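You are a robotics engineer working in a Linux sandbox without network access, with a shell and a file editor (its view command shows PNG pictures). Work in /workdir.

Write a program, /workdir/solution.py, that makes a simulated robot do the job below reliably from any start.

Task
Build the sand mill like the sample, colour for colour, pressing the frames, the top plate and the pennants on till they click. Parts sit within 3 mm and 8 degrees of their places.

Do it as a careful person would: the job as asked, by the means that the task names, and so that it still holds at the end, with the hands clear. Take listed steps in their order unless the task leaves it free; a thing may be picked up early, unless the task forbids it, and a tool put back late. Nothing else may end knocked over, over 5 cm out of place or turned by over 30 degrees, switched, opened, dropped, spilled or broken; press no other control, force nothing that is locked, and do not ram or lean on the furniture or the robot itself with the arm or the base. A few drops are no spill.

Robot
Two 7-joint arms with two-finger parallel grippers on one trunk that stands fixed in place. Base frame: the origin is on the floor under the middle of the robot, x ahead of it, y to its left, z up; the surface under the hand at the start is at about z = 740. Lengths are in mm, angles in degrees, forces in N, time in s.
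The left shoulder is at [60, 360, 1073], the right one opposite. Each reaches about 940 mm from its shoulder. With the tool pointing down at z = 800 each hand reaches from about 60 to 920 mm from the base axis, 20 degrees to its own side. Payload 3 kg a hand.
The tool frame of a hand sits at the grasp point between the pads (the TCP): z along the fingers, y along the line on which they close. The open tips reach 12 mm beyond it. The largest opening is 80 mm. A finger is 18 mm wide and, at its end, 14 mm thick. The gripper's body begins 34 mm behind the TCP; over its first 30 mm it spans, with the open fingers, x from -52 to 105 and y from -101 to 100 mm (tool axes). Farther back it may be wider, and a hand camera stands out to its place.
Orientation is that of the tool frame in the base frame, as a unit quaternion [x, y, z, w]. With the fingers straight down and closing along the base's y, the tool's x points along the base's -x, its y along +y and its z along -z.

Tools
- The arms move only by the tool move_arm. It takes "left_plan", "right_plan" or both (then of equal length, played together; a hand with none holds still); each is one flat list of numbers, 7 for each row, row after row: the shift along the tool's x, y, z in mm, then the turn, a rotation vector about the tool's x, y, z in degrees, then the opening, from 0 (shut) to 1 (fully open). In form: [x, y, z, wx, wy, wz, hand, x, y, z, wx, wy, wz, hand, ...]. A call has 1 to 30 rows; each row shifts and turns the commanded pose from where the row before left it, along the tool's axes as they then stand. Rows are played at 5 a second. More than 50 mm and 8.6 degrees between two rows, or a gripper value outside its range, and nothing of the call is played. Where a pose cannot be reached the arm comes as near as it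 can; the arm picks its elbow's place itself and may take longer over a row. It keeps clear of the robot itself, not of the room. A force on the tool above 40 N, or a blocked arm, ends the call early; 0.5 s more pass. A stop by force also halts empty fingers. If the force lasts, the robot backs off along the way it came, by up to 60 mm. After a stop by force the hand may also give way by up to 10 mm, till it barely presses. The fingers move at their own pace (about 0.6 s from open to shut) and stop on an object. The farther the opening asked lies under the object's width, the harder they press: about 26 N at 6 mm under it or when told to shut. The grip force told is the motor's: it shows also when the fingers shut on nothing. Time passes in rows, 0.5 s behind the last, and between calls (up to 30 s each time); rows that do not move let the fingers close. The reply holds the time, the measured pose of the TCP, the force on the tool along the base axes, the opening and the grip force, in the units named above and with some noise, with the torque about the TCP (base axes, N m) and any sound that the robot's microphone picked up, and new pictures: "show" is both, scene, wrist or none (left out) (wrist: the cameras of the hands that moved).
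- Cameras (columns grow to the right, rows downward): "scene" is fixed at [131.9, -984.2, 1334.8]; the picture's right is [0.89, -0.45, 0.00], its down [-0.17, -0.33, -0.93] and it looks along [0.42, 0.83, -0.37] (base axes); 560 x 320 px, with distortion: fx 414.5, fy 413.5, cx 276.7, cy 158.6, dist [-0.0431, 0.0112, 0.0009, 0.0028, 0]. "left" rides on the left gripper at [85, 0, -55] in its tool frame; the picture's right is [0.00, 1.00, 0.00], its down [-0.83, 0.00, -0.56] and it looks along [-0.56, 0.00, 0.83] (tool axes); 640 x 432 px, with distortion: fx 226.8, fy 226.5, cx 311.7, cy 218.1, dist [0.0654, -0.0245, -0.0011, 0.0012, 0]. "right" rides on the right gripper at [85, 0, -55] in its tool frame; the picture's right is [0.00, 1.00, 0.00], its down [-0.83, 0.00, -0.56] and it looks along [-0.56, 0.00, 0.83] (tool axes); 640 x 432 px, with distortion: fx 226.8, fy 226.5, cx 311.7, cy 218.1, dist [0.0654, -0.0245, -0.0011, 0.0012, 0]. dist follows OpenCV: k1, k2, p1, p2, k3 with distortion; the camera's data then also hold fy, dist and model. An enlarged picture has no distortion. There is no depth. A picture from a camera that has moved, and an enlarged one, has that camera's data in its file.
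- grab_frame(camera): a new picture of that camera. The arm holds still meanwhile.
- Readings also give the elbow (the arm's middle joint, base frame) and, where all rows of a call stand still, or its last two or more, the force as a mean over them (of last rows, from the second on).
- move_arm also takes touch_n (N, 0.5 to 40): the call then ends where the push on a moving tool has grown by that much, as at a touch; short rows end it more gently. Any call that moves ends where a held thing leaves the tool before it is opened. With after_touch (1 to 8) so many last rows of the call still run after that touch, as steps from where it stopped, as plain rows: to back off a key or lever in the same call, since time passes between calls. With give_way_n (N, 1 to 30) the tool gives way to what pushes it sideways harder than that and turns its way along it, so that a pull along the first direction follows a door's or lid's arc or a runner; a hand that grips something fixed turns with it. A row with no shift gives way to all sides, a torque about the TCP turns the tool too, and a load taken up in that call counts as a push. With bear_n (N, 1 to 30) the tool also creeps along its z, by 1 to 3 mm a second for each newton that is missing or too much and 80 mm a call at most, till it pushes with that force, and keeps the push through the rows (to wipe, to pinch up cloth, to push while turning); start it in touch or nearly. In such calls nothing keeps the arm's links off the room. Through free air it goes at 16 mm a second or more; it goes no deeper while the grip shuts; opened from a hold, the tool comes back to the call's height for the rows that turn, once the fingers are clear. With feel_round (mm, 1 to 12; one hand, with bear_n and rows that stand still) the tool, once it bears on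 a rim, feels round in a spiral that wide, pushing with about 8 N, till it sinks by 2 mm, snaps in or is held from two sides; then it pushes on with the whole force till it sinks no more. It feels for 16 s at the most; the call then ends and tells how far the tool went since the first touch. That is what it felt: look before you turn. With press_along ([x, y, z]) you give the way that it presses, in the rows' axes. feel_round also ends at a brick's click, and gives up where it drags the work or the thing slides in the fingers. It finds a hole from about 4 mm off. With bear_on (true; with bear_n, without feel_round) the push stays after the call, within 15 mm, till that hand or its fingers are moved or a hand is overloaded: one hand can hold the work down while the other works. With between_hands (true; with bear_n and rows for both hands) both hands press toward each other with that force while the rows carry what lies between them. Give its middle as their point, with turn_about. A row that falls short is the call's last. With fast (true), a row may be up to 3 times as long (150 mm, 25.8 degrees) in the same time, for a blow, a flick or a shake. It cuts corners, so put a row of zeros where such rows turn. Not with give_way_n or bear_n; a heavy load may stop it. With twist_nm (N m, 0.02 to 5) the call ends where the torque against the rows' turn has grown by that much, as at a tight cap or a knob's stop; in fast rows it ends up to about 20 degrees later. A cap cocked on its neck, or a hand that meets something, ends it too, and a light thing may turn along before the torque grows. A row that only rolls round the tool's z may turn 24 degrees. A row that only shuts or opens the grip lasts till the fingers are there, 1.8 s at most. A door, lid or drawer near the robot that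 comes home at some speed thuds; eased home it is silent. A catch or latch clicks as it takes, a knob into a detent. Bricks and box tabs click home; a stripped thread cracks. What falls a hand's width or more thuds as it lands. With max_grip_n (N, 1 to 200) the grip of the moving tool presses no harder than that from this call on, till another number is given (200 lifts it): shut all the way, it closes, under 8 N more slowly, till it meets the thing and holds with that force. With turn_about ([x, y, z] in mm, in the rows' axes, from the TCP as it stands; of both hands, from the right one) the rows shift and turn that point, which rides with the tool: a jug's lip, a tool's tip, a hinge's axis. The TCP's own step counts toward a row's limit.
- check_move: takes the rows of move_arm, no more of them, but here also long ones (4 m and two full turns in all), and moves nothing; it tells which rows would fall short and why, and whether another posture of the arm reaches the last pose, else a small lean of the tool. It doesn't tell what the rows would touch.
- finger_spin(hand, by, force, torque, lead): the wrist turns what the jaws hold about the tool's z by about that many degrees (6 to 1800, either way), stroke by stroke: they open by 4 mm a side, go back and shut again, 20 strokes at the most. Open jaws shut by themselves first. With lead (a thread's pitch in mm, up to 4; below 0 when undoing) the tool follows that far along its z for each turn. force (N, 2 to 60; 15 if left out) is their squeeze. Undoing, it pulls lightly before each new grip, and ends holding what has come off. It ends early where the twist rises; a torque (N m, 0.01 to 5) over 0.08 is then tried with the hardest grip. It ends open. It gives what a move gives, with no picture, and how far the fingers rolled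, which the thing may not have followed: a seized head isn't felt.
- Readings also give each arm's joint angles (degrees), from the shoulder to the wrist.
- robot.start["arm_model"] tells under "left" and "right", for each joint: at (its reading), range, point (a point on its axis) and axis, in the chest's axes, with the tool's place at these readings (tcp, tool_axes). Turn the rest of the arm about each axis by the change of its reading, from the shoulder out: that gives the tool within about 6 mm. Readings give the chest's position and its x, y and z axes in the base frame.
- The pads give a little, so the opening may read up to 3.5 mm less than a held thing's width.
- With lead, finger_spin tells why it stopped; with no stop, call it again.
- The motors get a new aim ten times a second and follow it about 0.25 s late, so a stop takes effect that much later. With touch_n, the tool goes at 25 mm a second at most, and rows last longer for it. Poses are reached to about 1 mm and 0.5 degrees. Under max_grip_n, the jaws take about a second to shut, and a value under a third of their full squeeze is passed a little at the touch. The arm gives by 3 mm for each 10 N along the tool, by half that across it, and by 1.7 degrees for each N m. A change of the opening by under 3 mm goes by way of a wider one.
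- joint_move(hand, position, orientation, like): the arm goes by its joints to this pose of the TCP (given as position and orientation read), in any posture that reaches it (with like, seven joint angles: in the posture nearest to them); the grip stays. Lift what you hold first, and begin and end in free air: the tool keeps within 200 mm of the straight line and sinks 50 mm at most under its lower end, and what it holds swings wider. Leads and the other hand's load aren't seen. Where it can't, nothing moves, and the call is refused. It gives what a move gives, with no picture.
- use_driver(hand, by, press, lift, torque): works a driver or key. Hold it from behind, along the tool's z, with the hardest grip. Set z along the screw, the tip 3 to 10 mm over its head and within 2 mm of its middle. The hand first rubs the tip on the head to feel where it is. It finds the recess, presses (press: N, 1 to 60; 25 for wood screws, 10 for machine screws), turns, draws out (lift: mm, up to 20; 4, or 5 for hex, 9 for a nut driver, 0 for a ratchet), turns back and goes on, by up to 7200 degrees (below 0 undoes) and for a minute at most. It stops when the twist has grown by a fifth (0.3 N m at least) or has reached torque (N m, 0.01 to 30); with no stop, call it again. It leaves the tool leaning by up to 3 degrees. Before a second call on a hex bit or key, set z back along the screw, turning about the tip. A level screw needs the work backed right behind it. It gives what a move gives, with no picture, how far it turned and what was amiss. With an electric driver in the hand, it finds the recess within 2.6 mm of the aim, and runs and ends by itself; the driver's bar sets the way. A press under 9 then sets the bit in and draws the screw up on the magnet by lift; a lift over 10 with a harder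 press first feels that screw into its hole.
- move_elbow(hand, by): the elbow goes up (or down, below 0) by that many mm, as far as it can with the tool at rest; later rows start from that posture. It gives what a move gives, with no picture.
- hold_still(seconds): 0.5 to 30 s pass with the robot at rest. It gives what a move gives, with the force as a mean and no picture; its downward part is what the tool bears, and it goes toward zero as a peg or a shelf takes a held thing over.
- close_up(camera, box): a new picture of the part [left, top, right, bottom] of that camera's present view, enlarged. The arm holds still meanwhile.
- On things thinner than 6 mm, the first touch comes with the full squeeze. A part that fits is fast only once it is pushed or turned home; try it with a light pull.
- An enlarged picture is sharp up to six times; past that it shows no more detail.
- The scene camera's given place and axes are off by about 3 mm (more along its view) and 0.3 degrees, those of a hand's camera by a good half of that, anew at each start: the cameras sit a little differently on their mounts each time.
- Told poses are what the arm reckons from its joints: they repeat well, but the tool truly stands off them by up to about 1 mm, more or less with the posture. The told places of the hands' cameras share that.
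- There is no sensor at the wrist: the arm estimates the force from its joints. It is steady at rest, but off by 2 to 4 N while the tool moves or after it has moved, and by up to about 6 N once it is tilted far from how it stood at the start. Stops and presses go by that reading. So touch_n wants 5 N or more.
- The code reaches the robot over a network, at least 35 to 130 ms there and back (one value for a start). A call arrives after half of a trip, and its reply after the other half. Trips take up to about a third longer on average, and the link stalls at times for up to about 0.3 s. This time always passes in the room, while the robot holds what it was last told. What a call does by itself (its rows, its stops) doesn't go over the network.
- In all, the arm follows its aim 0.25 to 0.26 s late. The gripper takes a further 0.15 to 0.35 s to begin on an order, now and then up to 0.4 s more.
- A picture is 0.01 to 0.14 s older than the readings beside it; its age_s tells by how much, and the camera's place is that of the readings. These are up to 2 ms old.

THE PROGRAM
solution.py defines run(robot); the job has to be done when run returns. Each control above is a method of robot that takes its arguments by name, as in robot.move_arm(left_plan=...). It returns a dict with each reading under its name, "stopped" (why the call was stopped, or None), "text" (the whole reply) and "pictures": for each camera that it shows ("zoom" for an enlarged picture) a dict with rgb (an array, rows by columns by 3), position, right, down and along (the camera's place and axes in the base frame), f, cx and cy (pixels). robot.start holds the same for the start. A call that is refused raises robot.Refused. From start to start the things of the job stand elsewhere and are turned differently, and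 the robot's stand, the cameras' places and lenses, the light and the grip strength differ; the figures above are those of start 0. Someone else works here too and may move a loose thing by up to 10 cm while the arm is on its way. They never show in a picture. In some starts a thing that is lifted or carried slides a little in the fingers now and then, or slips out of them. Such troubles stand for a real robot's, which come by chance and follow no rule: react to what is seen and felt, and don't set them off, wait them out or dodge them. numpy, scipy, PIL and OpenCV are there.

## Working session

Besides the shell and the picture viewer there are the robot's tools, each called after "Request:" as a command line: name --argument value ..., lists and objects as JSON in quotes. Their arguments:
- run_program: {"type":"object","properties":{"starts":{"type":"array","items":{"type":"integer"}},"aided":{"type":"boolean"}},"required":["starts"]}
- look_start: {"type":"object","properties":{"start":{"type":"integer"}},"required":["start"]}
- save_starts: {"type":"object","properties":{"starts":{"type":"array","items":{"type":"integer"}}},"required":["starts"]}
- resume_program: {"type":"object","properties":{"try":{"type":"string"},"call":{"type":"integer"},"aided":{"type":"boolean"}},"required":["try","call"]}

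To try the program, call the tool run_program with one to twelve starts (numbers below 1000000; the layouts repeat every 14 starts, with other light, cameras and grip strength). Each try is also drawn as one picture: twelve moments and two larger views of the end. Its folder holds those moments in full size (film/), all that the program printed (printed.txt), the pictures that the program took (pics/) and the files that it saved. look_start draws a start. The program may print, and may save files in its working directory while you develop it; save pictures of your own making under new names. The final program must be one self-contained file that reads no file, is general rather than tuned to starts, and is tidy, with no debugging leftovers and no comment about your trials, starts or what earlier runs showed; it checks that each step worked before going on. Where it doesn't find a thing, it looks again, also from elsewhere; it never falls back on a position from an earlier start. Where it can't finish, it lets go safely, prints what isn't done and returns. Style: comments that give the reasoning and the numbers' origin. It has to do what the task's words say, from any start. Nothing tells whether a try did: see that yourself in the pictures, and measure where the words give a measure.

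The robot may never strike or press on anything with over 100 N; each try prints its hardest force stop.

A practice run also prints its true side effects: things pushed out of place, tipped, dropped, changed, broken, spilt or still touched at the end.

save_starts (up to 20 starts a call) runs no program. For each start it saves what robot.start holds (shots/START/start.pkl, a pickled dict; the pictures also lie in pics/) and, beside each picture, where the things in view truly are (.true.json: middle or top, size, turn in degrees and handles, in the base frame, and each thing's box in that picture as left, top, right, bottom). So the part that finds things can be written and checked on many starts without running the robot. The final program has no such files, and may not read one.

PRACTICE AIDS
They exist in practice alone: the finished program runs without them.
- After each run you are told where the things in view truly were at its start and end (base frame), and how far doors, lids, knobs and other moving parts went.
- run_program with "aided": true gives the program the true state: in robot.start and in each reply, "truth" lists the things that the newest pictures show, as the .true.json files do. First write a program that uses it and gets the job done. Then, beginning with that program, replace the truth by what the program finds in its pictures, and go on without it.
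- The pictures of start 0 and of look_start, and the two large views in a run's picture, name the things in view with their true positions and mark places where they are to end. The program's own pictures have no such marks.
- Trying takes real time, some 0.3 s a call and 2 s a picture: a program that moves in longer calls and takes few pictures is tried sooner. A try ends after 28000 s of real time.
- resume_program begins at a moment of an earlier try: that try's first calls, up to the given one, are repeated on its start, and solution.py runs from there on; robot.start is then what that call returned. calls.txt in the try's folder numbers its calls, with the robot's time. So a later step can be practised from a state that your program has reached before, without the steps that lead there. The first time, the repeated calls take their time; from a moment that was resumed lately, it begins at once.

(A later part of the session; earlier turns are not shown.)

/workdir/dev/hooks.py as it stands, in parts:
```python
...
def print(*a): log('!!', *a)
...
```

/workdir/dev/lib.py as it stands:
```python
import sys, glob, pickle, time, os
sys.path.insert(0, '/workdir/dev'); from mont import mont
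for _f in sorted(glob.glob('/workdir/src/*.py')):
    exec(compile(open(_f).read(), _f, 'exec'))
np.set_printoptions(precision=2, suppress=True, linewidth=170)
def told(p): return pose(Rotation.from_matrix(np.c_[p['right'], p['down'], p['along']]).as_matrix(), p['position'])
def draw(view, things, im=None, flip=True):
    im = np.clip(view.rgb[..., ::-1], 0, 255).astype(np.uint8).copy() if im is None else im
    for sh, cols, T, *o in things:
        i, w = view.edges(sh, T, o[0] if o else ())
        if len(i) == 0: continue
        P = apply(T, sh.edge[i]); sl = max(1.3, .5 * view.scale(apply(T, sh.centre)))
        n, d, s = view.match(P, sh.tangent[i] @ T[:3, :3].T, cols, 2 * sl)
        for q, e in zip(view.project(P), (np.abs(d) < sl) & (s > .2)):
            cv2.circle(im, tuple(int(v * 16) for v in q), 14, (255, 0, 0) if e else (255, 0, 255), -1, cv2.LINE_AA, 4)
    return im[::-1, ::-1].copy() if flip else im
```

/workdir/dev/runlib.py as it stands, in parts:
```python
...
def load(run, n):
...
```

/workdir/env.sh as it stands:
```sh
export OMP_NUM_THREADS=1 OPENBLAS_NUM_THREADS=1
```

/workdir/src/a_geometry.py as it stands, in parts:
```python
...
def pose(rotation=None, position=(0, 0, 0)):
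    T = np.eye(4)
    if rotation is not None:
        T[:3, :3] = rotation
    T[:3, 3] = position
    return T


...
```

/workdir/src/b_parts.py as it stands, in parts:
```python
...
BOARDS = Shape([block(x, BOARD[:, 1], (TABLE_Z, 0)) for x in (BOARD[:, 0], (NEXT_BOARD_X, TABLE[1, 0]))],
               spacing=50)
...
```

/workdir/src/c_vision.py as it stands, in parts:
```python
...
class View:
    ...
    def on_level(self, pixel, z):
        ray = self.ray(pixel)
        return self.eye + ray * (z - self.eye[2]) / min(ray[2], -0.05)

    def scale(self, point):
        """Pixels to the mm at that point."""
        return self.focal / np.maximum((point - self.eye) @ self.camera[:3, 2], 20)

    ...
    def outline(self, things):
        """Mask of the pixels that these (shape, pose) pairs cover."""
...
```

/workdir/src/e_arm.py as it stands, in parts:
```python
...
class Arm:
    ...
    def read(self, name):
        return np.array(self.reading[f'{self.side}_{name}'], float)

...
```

View /tmp/show.png

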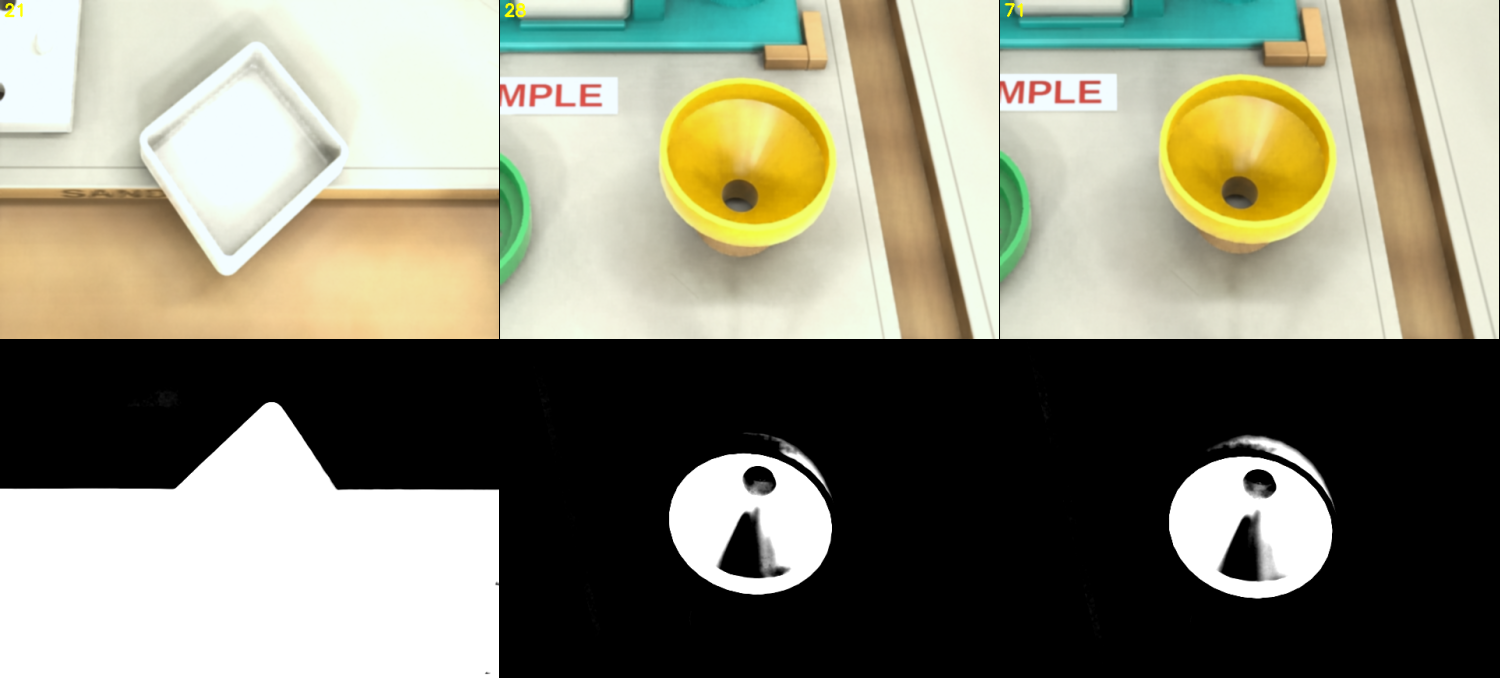

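```bash
cd /workdir && . ./env.sh && cat > /tmp/t7.py <<'EOF'
exec(open('/workdir/dev/runlib.py').read())
seen = {}
for r in sorted(glob.glob('/workdir/runs/0[23]*'), reverse=True):
    s = int(r.split('start')[1])
    if s in seen or not os.path.exists(r + '/v040.pkl'): continue
    vals = []
    for n in range(9, 40):
        try: v, d = load(r, n)
        except Exception as e: continue
        if d['tool'] is None or d['tool'][2, 3] < 250: continue
        m = v.outline([(BOARDS, pose())]) > 0
        if m.sum() > 100000 and v.scale(v.on_level(v.size / 2, 0)) < 3.5: vals.append(np.percentile(v.rgb[m].min(axis=1), 75))
    if vals: seen[s] = (round(max(vals)), round(min(vals)))
print(sorted(((v, k) for k, v in seen.items()), reverse=True))
EOF
time python3 /tmp/t7.py
```

```text
[((228, 165), 114), ((210, 121), 105), ((202, 152), 41), ((194, 161), 65), ((190, 137), 46), ((186, 130), 11), ((185, 149), 113), ((182, 152), 32), ((181, 119), 21), ((180, 140), 116), ((178, 147), 61), ((178, 139), 54), ((176, 134), 50), ((176, 132), 14), ((176, 124), 64), ((171, 156), 110), ((171, 125), 30), ((171, 120), 8), ((170, 135), 51), ((170, 131), 4), ((169, 142), 1), ((169, 139), 70), ((169, 136), 107), ((169, 128), 106), ((169, 121), 72), ((168, 130), 52), ((166, 122), 111), ((166, 109), 13), ((165, 133), 56), ((165, 132), 87), ((165, 121), 48), ((164, 130), 26), ((164, 122), 5), ((164, 119), 67), ((161, 118), 69), ((160, 133), 57), ((160, 129), 59), ((159, 127), 31), ((159, 118), 71), ((158, 130), 68), ((158, 113), 2), ((158, 107), 44), ((158, 105), 77), ((157, 128), 60), ((157, 114), 49), ((156, 135), 62), ((156, 113), 9), ((155, 124), 43), ((155, 117), 3), ((155, 103), 89), ((154, 124), 10), ((153, 128), 40), ((153, 114), 12), ((153, 104), 63), ((150, 119), 0), ((150, 116), 108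), ((150, 107), 53), ((148, 123), 45), ((146, 123), 112), ((146, 122), 104), ((146, 108), 58), ((146, 96), 103), ((145, 125), 6), ((145, 111), 73), ((141, 92), 7), ((140, 106), 55), ((137, 104), 75), ((133, 95), 47), ((133, 94), 109), ((129, 93), 66)]
real	1m10.813s
user	0m54.761s
sys	0m1.787s
```

```bash
cd /workdir && ls && wc -l src/*.py && cat src/c_vision.py
```

```text
build.sh
dev
env.sh
pics
runs
shots
solution.py
src
start0
   241 src/a_geometry.py
   148 src/b_parts.py
   230 src/c_vision.py
   232 src/d_find.py
   308 src/e_arm.py
   318 src/f_plan.py
   321 src/g_bench.py
   561 src/h_job.py
  2359 total


# ----------------------------------------------------------------------------------------------
# Seeing
# ----------------------------------------------------------------------------------------------

# Hue, its spread and the least saturation of the toy's plastics.  The table's wood lies between
# orange and yellow, but is duller than both.  A flag's flat face often glares, which dulls its red.
PLASTICS = dict(red=(1, 12, 0.45), orange=(22, 9, 0.55), yellow=(46, 11, 0.58), green=(131, 20, 0.3),
                teal=(172, 14, 0.3), blue=(218, 16, 0.3), purple=(272, 22, 0.3), pink=(336, 13, 0.3),
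                flag=(357, 20, 0.2))

# How far a fit may stray from its guess: along x, y, z, then round them.
FREE = (20, 20, 20, 30, 30, 30)


def ramp(x, low, high):
    return np.clip((x - low) / (high - low), 0, 1)


def sample(image, pixels):
    pixels = np.asarray(pixels, np.float32)
    return cv2.remap(image, pixels[..., 0], pixels[..., 1], cv2.INTER_LINEAR)


def smooth(image, sigma):
    small = cv2.resize(image, None, fx=0.25, fy=0.25, interpolation=cv2.INTER_AREA)
    return cv2.resize(cv2.GaussianBlur(small, (0, 0), sigma / 4), image.shape[1::-1])


class View:
    """A picture without distortion, with the pose of its camera."""

    def __init__(self, picture, camera, gains=1.0, hand=()):
        self.camera, self.eye = camera, camera[:3, 3]
        self.hand = list(hand)                       # (shape, pose) of the fingers in the picture
        self.focal, self.middle = picture['f'], np.array([picture['cx'], picture['cy']])
        self.rgb = cv2.GaussianBlur((picture['rgb'] * gains).astype(np.float32), (0, 0), 0.9)
        self.size = np.array(self.rgb.shape[1::-1])
        even = np.sqrt(self.rgb + 8)                 # the root evens out grain in light and shade
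        self.slopes = [cv2.Sobel(even, -1, 1, 0), cv2.Sobel(even, -1, 0, 1)]
        self.grain = max(0.25, float(np.median(norm(self.slopes[0][::4, ::4]))))
        self.tints = {}

    def project(self, points):
        c = (points - self.eye) @ self.camera[:3, :3]
        return c[..., :2] / np.maximum(c[..., 2:], 5) * self.focal + self.middle

    def ray(self, pixel):
        return unit(self.camera[:3, :3] @ np.r_[(pixel - self.middle) / self.focal, 1])

    def on_level(self, pixel, z):
        ray = self.ray(pixel)
        return self.eye + ray * (z - self.eye[2]) / min(ray[2], -0.05)

    def scale(self, point):
        """Pixels to the mm at that point."""
        return self.focal / np.maximum((point - self.eye) @ self.camera[:3, 2], 20)

    def inside(self, pixels, border=3):
        return ((pixels > border) & (pixels < self.size - 1 - border)).all(axis=-1)

    def tint(self, colours):
        """How much each pixel looks like one of the colours, from 0 to 1."""
        if colours not in self.tints:
            hue, saturation, value = cv2.split(cv2.cvtColor(self.rgb / 255, cv2.COLOR_RGB2HSV))
            maps = []
            for colour in colours:
                if colour == 'white':
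                    maps.append(ramp(saturation, 0.32, 0.2) * ramp(value, 0.12, 0.2))
                elif colour == 'black':
                    maps.append(ramp(value, 0.5, 0.3))
                else:
                    middle, spread, least = PLASTICS[colour]
                    maps.append(ramp(np.abs(wrap(hue - middle)), spread + 2, spread - 2)
                                * ramp(saturation, least - 0.06, least + 0.06))
            self.tints[colours] = np.max(maps, axis=0).astype(np.float32)
        return self.tints[colours]

    def strength(self, slope):
        """Edge strength from 0 to 1; it saturates so that faint white edges count, too."""
        slope = np.maximum(slope - self.grain, 0)
        return slope / (slope + 2 * self.grain)

    def in_sight(self, points, others):
        """Which points are in the picture and not behind the fingers, the other things or the board."""
        seen = self.inside(self.project(points))
        rays = unit(points - self.eye)
        board = [(BOARDS, shift(0, 0, -2.5))] * bool(np.any(points[:, 2] < -2.5))
        for shape, T in self.hand + list(others) + board:
            offset = apply(T, shape.centre) - self.eye
            near = seen & (offset @ offset - (rays @ offset) ** 2 < shape.radius ** 2)
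            if near.any():
                back = inv(T)
                seen[near] = ~hidden(apply(back, points[near]), apply(back, self.eye),
                                     shape.triangles, slack=2.0)
        return seen

    def outline(self, things):
        """Mask of the pixels that these (shape, pose) pairs cover."""
        mask = np.zeros(self.rgb.shape[:2], np.uint8)
        for shape, T in things:
            corners = np.clip(self.project(apply(T, shape.triangles)), -5000, 5000)
            for triangle in np.round(corners * 4).astype(np.int32):
                cv2.fillConvexPoly(mask, triangle, 1, shift=2)
        return mask

    def edges(self, shape, T, others=()):
        """The shape's edge samples that can be seen, and their weights: creases are often faint."""
        index, contour = shape.edges_seen(apply(inv(T), self.eye))
        seen = self.in_sight(apply(T, shape.edge[index]), others)
        return index[seen], (shape.length[index] * np.where(contour, 1, 0.5))[seen]

    def match(self, points, tangents, colours, reach):
        """Looks up to `reach` pixels across each model edge for the picture's edge.

        Gives the direction of the search, the offset found (pixels) and the edge's strength.
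        """
        pixels = self.project(points)
        along = unit(self.project(points + 0.1 * tangents) - pixels).astype(np.float32)
        across = along[:, ::-1] * np.float32([1, -1])
        steps = np.arange(-int(reach) - 1, int(reach) + 2)
        line = pixels[:, None] + steps[:, None] * across[:, None]
        dx, dy = (sample(s, line) for s in self.slopes)
        slope, askew = (norm(dx * d[:, :1, None] + dy * d[:, 1:, None]) for d in (across, along))
        before, peak, after = slope[:, :-2], slope[:, 1:-1], slope[:, 2:]
        beside = across[:, None] * max(2.5, 1.5 * self.scale(points[0]))   # rims shine; look past them
        tint = np.max([sample(self.tint(colours), line[:, 1:-1] + k * beside) for k in (-1, 0, 1)], 0)
        strength = (self.strength(peak - askew[:, 1:-1]) * (peak >= before) * (peak > after)
                    * (0.2 + 0.8 * tint))
        best = np.arange(len(points)), np.argmax(strength * np.exp(-(steps[1:-1] / reach) ** 2), 1)
        bend = np.minimum((before - 2 * peak + after)[best], -1e-6)
        return across, steps[1:-1][best[1]] + (before - after)[best] / bend / 2, strength[best]


def fit(view, shape, colours, guess, others=(), freedom=FREE, reaches=(5, 4, 3, 2, 1.2, 0.8, 0.6)):
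    """Moves the shape till its edges lie on those of the picture, looking ever less far (mm)."""
    T, strayed = guess, np.zeros(6)
    prior = np.diag(1 / np.square(np.r_[freedom[:3], np.radians(freedom[3:])]))
    for count, reach in enumerate(reaches):
        if count % 2 == 0:
            index, weight = view.edges(shape, T, others)
        if len(index) < 5:
            break
        points, centre = apply(T, shape.edge[index]), apply(T, shape.centre)
        scale = view.scale(centre)
        reach = max(reach, 2.5 / scale)
        across, offset, strength = view.match(points, shape.tangent[index] @ T[:3, :3].T, colours,
                                              reach * scale)
        moved = view.project(points + 0.01 * np.eye(3)[:, None]) - view.project(points)
        by_shift = np.einsum('kij,ij->ik', moved, across) / 0.01 / scale
        J, offset, step = np.c_[by_shift, np.cross(points - centre, by_shift)], offset / scale, np.zeros(6)
        for _ in range(5):
            # An edge is good to about 0.15 mm over each 10 mm of its length: a weight of 4 to the mm.
            w = 4 * weight * strength / (1 + (3 * (offset - J @ step) / reach) ** 2) ** 2
            step = np.linalg.solve(J.T @ (J * w[:, None]) + prior, J.T @ (w * offset) - prior @ strayed)
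        strayed += step
        T = shift(step[:3]) @ about(centre, pose(rotation_by(step[3:]))) @ T
    return T


def edges_shown(view, shape, colours, T, index):
    """How clearly the picture shows each of these edge samples, from 0 to 1."""
    slack = max(1.3, 0.5 * view.scale(apply(T, shape.centre)))
    _, offset, strength = view.match(apply(T, shape.edge[index]), shape.tangent[index] @ T[:3, :3].T,
                                     colours, 2 * slack)
    return ramp(strength, 0.1, 0.45) * np.exp(-(offset / slack) ** 4)


def support(view, shape, colours, T, others=()):
    """The share of the shape's visible edges that the picture shows, or None if few are visible."""
    index, weight = view.edges(shape, T, others)
    if weight.sum() < 25:
        return None
    return float(np.average(edges_shown(view, shape, colours, T, index), weights=weight))


def direction_maps(view, colours, low, cell, cells):
    """Coarse maps of where the picture has an edge in each of eight directions, then of the colour.

    The maps begin at the pixel `low` and have `cells` cells a side, each `cell` pixels wide.
    """
    fine = min(3, int(np.ceil(cell)))
    steps = (np.arange(cells * fine) - (fine - 1) / 2) * cell / fine
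    grid = low + np.stack(np.meshgrid(steps, steps), axis=-1)
    dx, dy = (sample(s, grid) for s in view.slopes)
    tint = sample(view.tint(colours), grid)
    xx, yy, xy = (dx * dx).sum(2), (dy * dy).sum(2), (dx * dy).sum(2)
    spread = np.ones((2 * fine + 1,) * 2, np.uint8)
    strength = view.strength(np.sqrt(xx + yy) - view.grain) * cv2.dilate(tint, spread)
    direction = np.arctan2(2 * xy, xx - yy) / 2
    maps = [cv2.dilate(strength * np.cos(direction - k * np.pi / 8) ** 8, spread) for k in range(8)]
    maps = np.array([cv2.GaussianBlur(cv2.resize(m, (cells, cells), interpolation=cv2.INTER_AREA),
                                      (0, 0), 0.7) for m in maps + [tint]])
    maps[:8] -= 0.5 * maps[:8].mean(axis=0)          # clutter has edges in every direction
    return maps


def sweep(view, shape, colours, near, rotations, reach):
    """Slides the shape, in each rotation, up to `reach` mm round a point; the best poses first."""
    scale = view.scale(near)
    cell = scale * max(1.2, shape.radius / 26)
    window = 2 * int(reach * scale / cell) + 1
    cells = window + int(3.2 * shape.radius * scale / cell)
    low = view.project(near) - cell * (cells // 2)
    windows = np.lib.stride_tricks.sliding_window_view(
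        direction_maps(view, colours, low, cell, cells), (window, window), axis=(1, 2))

    def corner(pixels):
        column, row = np.clip(np.round((pixels - low) / cell) - window // 2, 0, cells - window).T
        return row.astype(int), column.astype(int)

    found = []
    for rotation in rotations:
        T = pose(rotation, near - rotation @ shape.centre)
        index, weight = shape.sketch(apply(inv(T), view.eye))
        points = apply(T, shape.edge[index])
        pixels = view.project(points)
        along = view.project(points + shape.tangent[index] @ rotation.T) - pixels
        direction = np.round(np.arctan2(along[:, 0], -along[:, 1]) * 8 / np.pi).astype(int) % 8
        weight = weight * np.minimum(1, norm(along) / scale)
        score = np.tensordot(weight, windows[(direction, *corner(pixels))], 1) / weight.sum() ** 0.75
        body = view.project(apply(T, shape.points[::len(shape.points) // 30]))
        score *= windows[(8, *corner(body))].mean(axis=0)
        best = np.unravel_index(score.argmax(), score.shape)
        found.append((score[best], T, (np.array(best[::-1]) - window // 2) * cell))
    found.sort(key=lambda entry: -entry[0])
    ray, pixel = unit(near - view.eye), view.project(near)
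    return [about(view.eye, swing(ray, view.ray(pixel + moved))) @ T
            for score, T, moved in found[:20] if score > max(0.4, 0.7 * found[0][0])]
```

```bash
cd /workdir && cat src/d_find.py; cat /tmp/t6.py; cat /tmp/t5.py
```

```text
# ----------------------------------------------------------------------------------------------
# Finding the parts
# ----------------------------------------------------------------------------------------------

RESTING = (20, 20, 0.7, 15, 15, 30)                  # freedoms of a thing that lies on the floor,
STANDING = (20, 20, 0.3, 0.05, 0.05, 30)             # that stands flat on it
ROLLING = (20, 20, 0.3, 0.5, 0.5, 30)                # and of a wheel with its axle level
UNMOVED = (0.25, 0.25, 0.25, 0.3, 0.3, 3)            # of a thing that is thought to be where it was
UPRIGHT = [(0,), (15, 30)]                           # tilts to look for, in groups
TOPPLED = [(45, 60, 75, 90, 105), (120, 135, 150, 165, 180)]
SURE, LIKELY = 0.6, 0.4      # likeness: a part in its true pose gets 0.6 to 0.9, another part under 0.3


def first(pair):
    return pair[0]


def attitudes(kind, tilts):
    """Rotations, some 15 degrees apart, of a part whose z axis is tilted by these angles."""
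    if kind is WHEEL:                                # it rolls, so there the axle's slope counts
        return [(turn(Z, yaw) @ turn(Y, tilt) @ turn(X, roll))[:3, :3] for tilt in tilts if tilt <= 90
                for yaw in range(0, 360 if tilt else 180, 12) for roll in (0, 20, 40)]
    spins = [0] if kind.axis is not None else range(0, 360 // len(kind.likes),
                                                     24 if kind is PENNANT else 10)
    rotations = []
    for tilt in tilts:
        for way in np.linspace(0, 360, max(1, round(30 * np.sin(np.radians(tilt)))), endpoint=False):
            lean = turn(turn(Z, way)[:3, 0], tilt)
            rotations += [(lean @ turn(Z, spin))[:3, :3] for spin in spins]
    return rotations


def alike(kind, T, reference):
    """Of the poses in which the part looks the same as in T, the one nearest to the reference."""
    options = [T @ L for L in kind.likes]
    if kind.axis is not None:
        axis = reference[:3, :3] @ kind.axis
        options = [pose((swing(axis, P[:3, :3] @ kind.axis) @ reference)[:3, :3], T[:3, 3])
                   for P in options]
    return min(options, key=lambda P: norm(turn_between(reference, P)))


def close_to(kind, A, B, distance, degrees):
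    apart = norm(apply(A, kind.shape.centre) - apply(B, kind.shape.centre))
    return apart < distance and norm(turn_between(alike(kind, A, B), B)) < degrees


def gap_below(kind, T):
    """How far the part is above the board or the table (below zero: sunk into them)."""
    points = apply(T, kind.shape.points)
    return float((points[:, 2] - floor_z(points, -2)).min())


def lean_of(kind, T):
    return abs(90 - angle(T[:3, 0], Z)) if kind is WHEEL else angle(T[:3, 2], Z)


def levelled(kind, T):
    """The part turned upright about its middle; a wheel, till its axle is level."""
    axis, level = (T[:3, 0], unit(T[:3, 0] * (1, 1, 0))) if kind is WHEEL else (T[:3, 2], Z)
    return about(apply(T, kind.shape.centre), swing(axis, level)) @ T


def landed(kind, T, eye):
    """The part slid along the line of sight till it rests on the floor."""
    ray = unit(apply(T, kind.shape.centre) - eye)
    low, high = -90, 90
    for _ in range(10):
        middle = (low + high) / 2
        low, high = (middle, high) if gap_below(kind, shift(middle * ray) @ T) > 0 else (low, middle)
    return shift(low * ray) @ T


def colours_shown(view, kind, colours, T, others):
    """Whether each of the part's colours is where it belongs, from 0 to 1."""
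    points, score = apply(T, kind.shape.points), 1.0
    seen = view.in_sight(points, [*others, (kind.shape, T)] if kind is PENNANT else others)
    for k, colour in enumerate(colours):
        pixels = view.project(points[seen & (kind.paint == k)])
        if len(pixels):
            tint = cv2.dilate(view.tint(('flag' if k else colour,)), np.ones((3, 3), np.uint8))
            score *= ramp(sample(tint, pixels[None]).mean(), 0.1, 0.4 if k else 0.75)
        else:
            score *= 0.3
    return score


def likeness(view, kind, colours, T, others=()):
    """How well a part in this pose explains the picture, from 0 to 1.

    Its edges and its colours must be there, and there should be no other strong edges within its
    outline, nor more of its colour right outside.
    """
    shape = kind.shape
    score = support(view, shape, colours, T, others)
    if not score:
        return 0.0
    score *= colours_shown(view, kind, colours, T, others)
    centre = apply(T, shape.centre)
    rim = np.ones((2 * int(max(2, view.scale(centre))) + 1,) * 2, np.uint8)
    offsets = [(thing, apply(thing[1], thing[0].centre) - view.eye) for thing in list(others)]
    nearby = [(thing, offset) for thing, offset in offsets
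              if norm(np.cross(unit(centre - view.eye), offset)) < thing[0].radius + shape.radius]
    in_front = [thing for thing, offset in nearby if norm(offset) < norm(centre - view.eye)]
    mask = view.outline([(shape, T)])
    within = mask > cv2.dilate(view.outline(view.hand + in_front), rim)
    known = mask | view.outline(view.hand + [thing for thing, _ in nearby])
    around = cv2.dilate(mask, rim, iterations=3) > cv2.dilate(known, rim)
    if 'white' not in colours and around.any():
        score *= 1 - min(1, 2 * view.tint(colours)[around].mean())
    drawn = np.zeros_like(mask)
    index = shape.edges_seen(apply(inv(T), view.eye))[0]
    half = shape.tangent[index] * shape.length[index, None] / 2
    lines = view.project(apply(T, np.stack([shape.edge[index] - half, shape.edge[index] + half], 1)))
    cv2.polylines(drawn, np.round(lines).astype(np.int32), False, 1, len(rim) + 1)
    strong = view.strength(np.hypot(*(norm(s[within]) for s in view.slopes))) ** 4
    stray = strong[drawn[within] == 0].sum() / (strong.sum() + 0.03 * within.sum() + 1)
    return float(score * (1 - 0.7 * stray))


def shows_all_round(view, shape, colours, T, others):
    """The straight edges of the board can pass for a side or two of a white part, but not for all."""
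    index, weight = view.edges(shape, T, others)
    if weight.sum() < 0.6 * view.edges(shape, T)[1].sum():
        return False
    shown, pixels = edges_shown(view, shape, colours, T, index), view.project(apply(T, shape.edge[index]))
    thirds = [np.argsort(side * pixels @ way[:2])[:len(index) // 3] for way in all_round(45) for side in SIDES]
    return all(np.average(shown[k], weights=weight[k]) > 0.45 for k in thirds)


def outshines(view, shape, T, others):
    """White plastic is 1.3 times as bright as what is round it or more; a bright patch of board, up to 1.2 times."""
    rim = np.ones((2 * int(2 * view.scale(apply(T, shape.centre))) + 1,) * 2, np.uint8)
    mask, grey = view.outline([(shape, T)]), view.rgb.min(axis=2)
    within = mask > view.outline(view.hand)
    around = cv2.dilate(mask, rim, iterations=5) > cv2.dilate(mask | view.outline(view.hand + others), rim)
    return within.any() and around.any() and np.percentile(grey[within], 75) > 1.24 * np.percentile(grey[around], 75)


def best_fits(view, shape, colours, guesses, others, *bounds):
    fits = [fit(view, shape, colours, T, others, *bounds) for T in guesses]
    return sorted(fits, key=lambda T: -(support(view, shape, colours, T, others) or 0))


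def flag_shown(view, T, others):
    """Evidence for a pennant's flag in this pose: the mm of its outline that show, less those that do not."""
    eye = apply(inv(T), view.eye)
    index, contour = FLAG.edges_seen(eye)
    index = index[contour & (FLAG.edge[index, 0] > 5)]
    index = index[view.in_sight(apply(T, FLAG.edge[index]), [*others, (BESIDE_MAST, T)])]
    if not len(index):
        return 0.0
    outward = unit(np.cross(FLAG.tangent[index], eye - FLAG.edge[index]))
    outward *= np.sign(dot(outward, (FLAG.face_a + FLAG.face_b)[index]))[:, None]
    within, without = sample(view.tint(('flag',)),
                             [view.project(apply(T, FLAG.edge[index] + 0.6 * side * outward)) for side in SIDES])
    return (2 * edges_shown(view, FLAG, ('white', 'flag'), T, index) - 1 + within - without).sum()


def with_flag(view, T, guess, others):
    """A pennant's pose, turned about its mast as in the guess unless the picture clearly shows another turn."""
    T = pose((swing(guess[:3, 2], T[:3, 2]) @ guess)[:3, :3], T[:3, 3])
    return max(((flag_shown(view, T @ turn(Z, spin), others) - 2 * min(abs(spin), 6), T @ turn(Z, spin))
                for spin in np.linspace(-42, 42, 57)), key=first)[1]


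def refine(view, kind, colours, guess, others, *bounds):
    """Fits a part.  A pennant's turn shows in its small flag alone, so that gets a search of its own."""
    T = fit(view, kind.shape, colours, guess, others, *bounds)
    return with_flag(view, T, guess, others) if kind is PENNANT else T


def fit_seated(view, kind, colours, T, others):
    """Fits a part in its seat, where its height is known.  A pennant may have turned, a wheel rolled and slid."""
    if kind is PENNANT:
        return refine(view, kind, colours, T, others, (1, 1, 0.3, 0.5, 0.5, 10))
    guesses = [T @ shift(x * X) @ turn(X, roll) for x in (0, -2, 2) for roll in (0, 15, 30, 45)]
    return best_fits(view, kind.shape, colours, guesses if kind is WHEEL else [T], others, (5, 5, 0.7, 5, 5, 5))[0]


def settle(view, kind, colours, T, others):
    """Refines a loose part's pose.  One picture tells little of distance and tilt, so poses in
    which it rests on the floor, or even stands flat, are tried as well and are favoured."""
    fine = (2, 1.2, 0.8, 0.6, 0.6)
    resting = refine(view, kind, colours, landed(kind, T, view.eye), others, RESTING, fine)
    options = [(-0.06, refine(view, kind, colours, T, others, FREE, fine)), (0, resting)]
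    if lean_of(kind, resting) < 15:
        flat = landed(kind, levelled(kind, resting), view.eye)
        options.append((0.04, refine(view, kind, colours, flat, others,
                                     ROLLING if kind is WHEEL else STANDING, (3, *fine))))
    return max(((likeness(view, kind, colours, P, others) + favour
                 + 0.03 * min(0, gap_below(kind, P) + 4), P) for favour, P in options), key=first)


def recognise(view, kind, colours, near, others, tilts, reach):
    """The likeness and the best pose of such a part near this point."""
    best = (0.0, None)
    for group in tilts:
        guesses = sweep(view, kind.shape, colours, near, attitudes(kind, group), reach)
        tried = []
        for T in best_fits(view, kind.shape, colours, guesses[:3 + 2 * len(group)], ()):
            if len(tried) < 2 and not any(close_to(kind, T, U, 4, 10) for U in tried):
                tried.append(T)
                best = max(best, settle(view, kind, colours, T, others), key=first)
    return best


def spots(view, colour, others):
    """Points where the picture shows a colour that no known thing accounts for; the plainest first."""
    scale = view.scale(view.on_level(view.size / 2, 0))
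    cue = view.tint((colour,)).copy()
    if colour == 'white':                            # white plastic is only a little brighter than the board
        grey = view.rgb.min(axis=2)
        board = view.outline([(BOARDS, pose())]) > 0
        plain = np.float32(board & (cue > 0.5))
        for _ in range(3):
            usual = smooth(grey * plain, 30 * scale) / (smooth(plain, 30 * scale) + 1e-6)
            plain *= np.abs(grey - usual) < 0.12 * usual
        cue[board] *= ramp(grey / (usual + 1), 1.08, 1.2)[board]
        cue *= view.outline([(TABLE_TOP, pose())])
    rim = np.ones((2 * int(2.5 * scale) + 1,) * 2, np.uint8)
    cue[cv2.dilate(view.outline(view.hand + list(others)), rim) > 0] = 0
    cue = smooth(cue, 13 * scale)[::4, ::4]
    rows, columns = np.nonzero((cue == cv2.dilate(cue, np.ones((7, 7)))) & (cue > 0.01))
    order = np.argsort(-cue[rows, columns])
    return [view.on_level(4.0 * np.array([columns[k], rows[k]]), 15) for k in order]


def on_table(point):
    return (point[:2] > TABLE[0] - 20).all() and point[1] < TABLE[1, 1] + 50
exec(open('/workdir/dev/runlib.py').read())
ims = []
for n, col in ((21, 'white'), (28, 'yellow'), (71, 'yellow')):
    v, d = load('039_start114', n)
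    ims.append(overlay('039_start114', n, plain=True))
    print(d['gains'])
for n, col in ((21, 'white'), (28, 'yellow'), (71, 'yellow')):
    v, d = load('039_start114', n)
    ims.append(np.repeat((v.tint((col,)) * 255).astype(np.uint8)[..., None], 3, 2))
tile(ims, '/tmp/show.png', 3, 500)
v, d = load('039_start114', 28)
T = shift(230.6, -26, 0.1); o = d['things']()
print(support(v, HOPPER.shape, ('yellow',), T, o), colours_shown(v, HOPPER, ('yellow',), T, o), likeness(v, HOPPER, ('yellow',), T, o))
m = v.outline([(HOPPER.shape, T)]) > 0
hsv = cv2.cvtColor(v.rgb / 255, cv2.COLOR_RGB2HSV)[m]
np.set_printoptions(precision=2); print(np.percentile(hsv, [5, 25, 50, 75, 95], axis=0))
v, d = load('039_start114', 21)
T = shift(21.9, -117.6, 0) @ turn(Z, 127.5); o = d['things'](); shape = PAN.shape
print(shows_all_round(v, shape, ('white',), T, o), outshines(v, shape, T, o))
rim = np.ones((2 * int(2 * v.scale(apply(T, shape.centre))) + 1,) * 2, np.uint8)
mask, grey = v.outline([(shape, T)]), v.rgb.min(axis=2)
within = mask > v.outline(v.hand); around = cv2.dilate(mask, rim, iterations=5) > cv2.dilate(mask | v.outline(v.hand + o), rim)
print(np.percentile(grey[within], 75), np.percentile(grey[around], 75))
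exec(open('/workdir/dev/kin.py').read())
for f in sorted(glob.glob('/workdir/runs/03*/joints.pkl')):
    Q = pickle.load(open(f, 'rb'))
    if not Q: continue
    W = inv(Q[-1][1])
    ys = [(apply(W, e)[1], side, fmtt(inv(Q[-1][1]) @ work @ tool), q[5]) for side, work, tool, q, e in Q]
    m = max(ys)
    if m[0] > -60: print(f.split('/')[-2], m)
```

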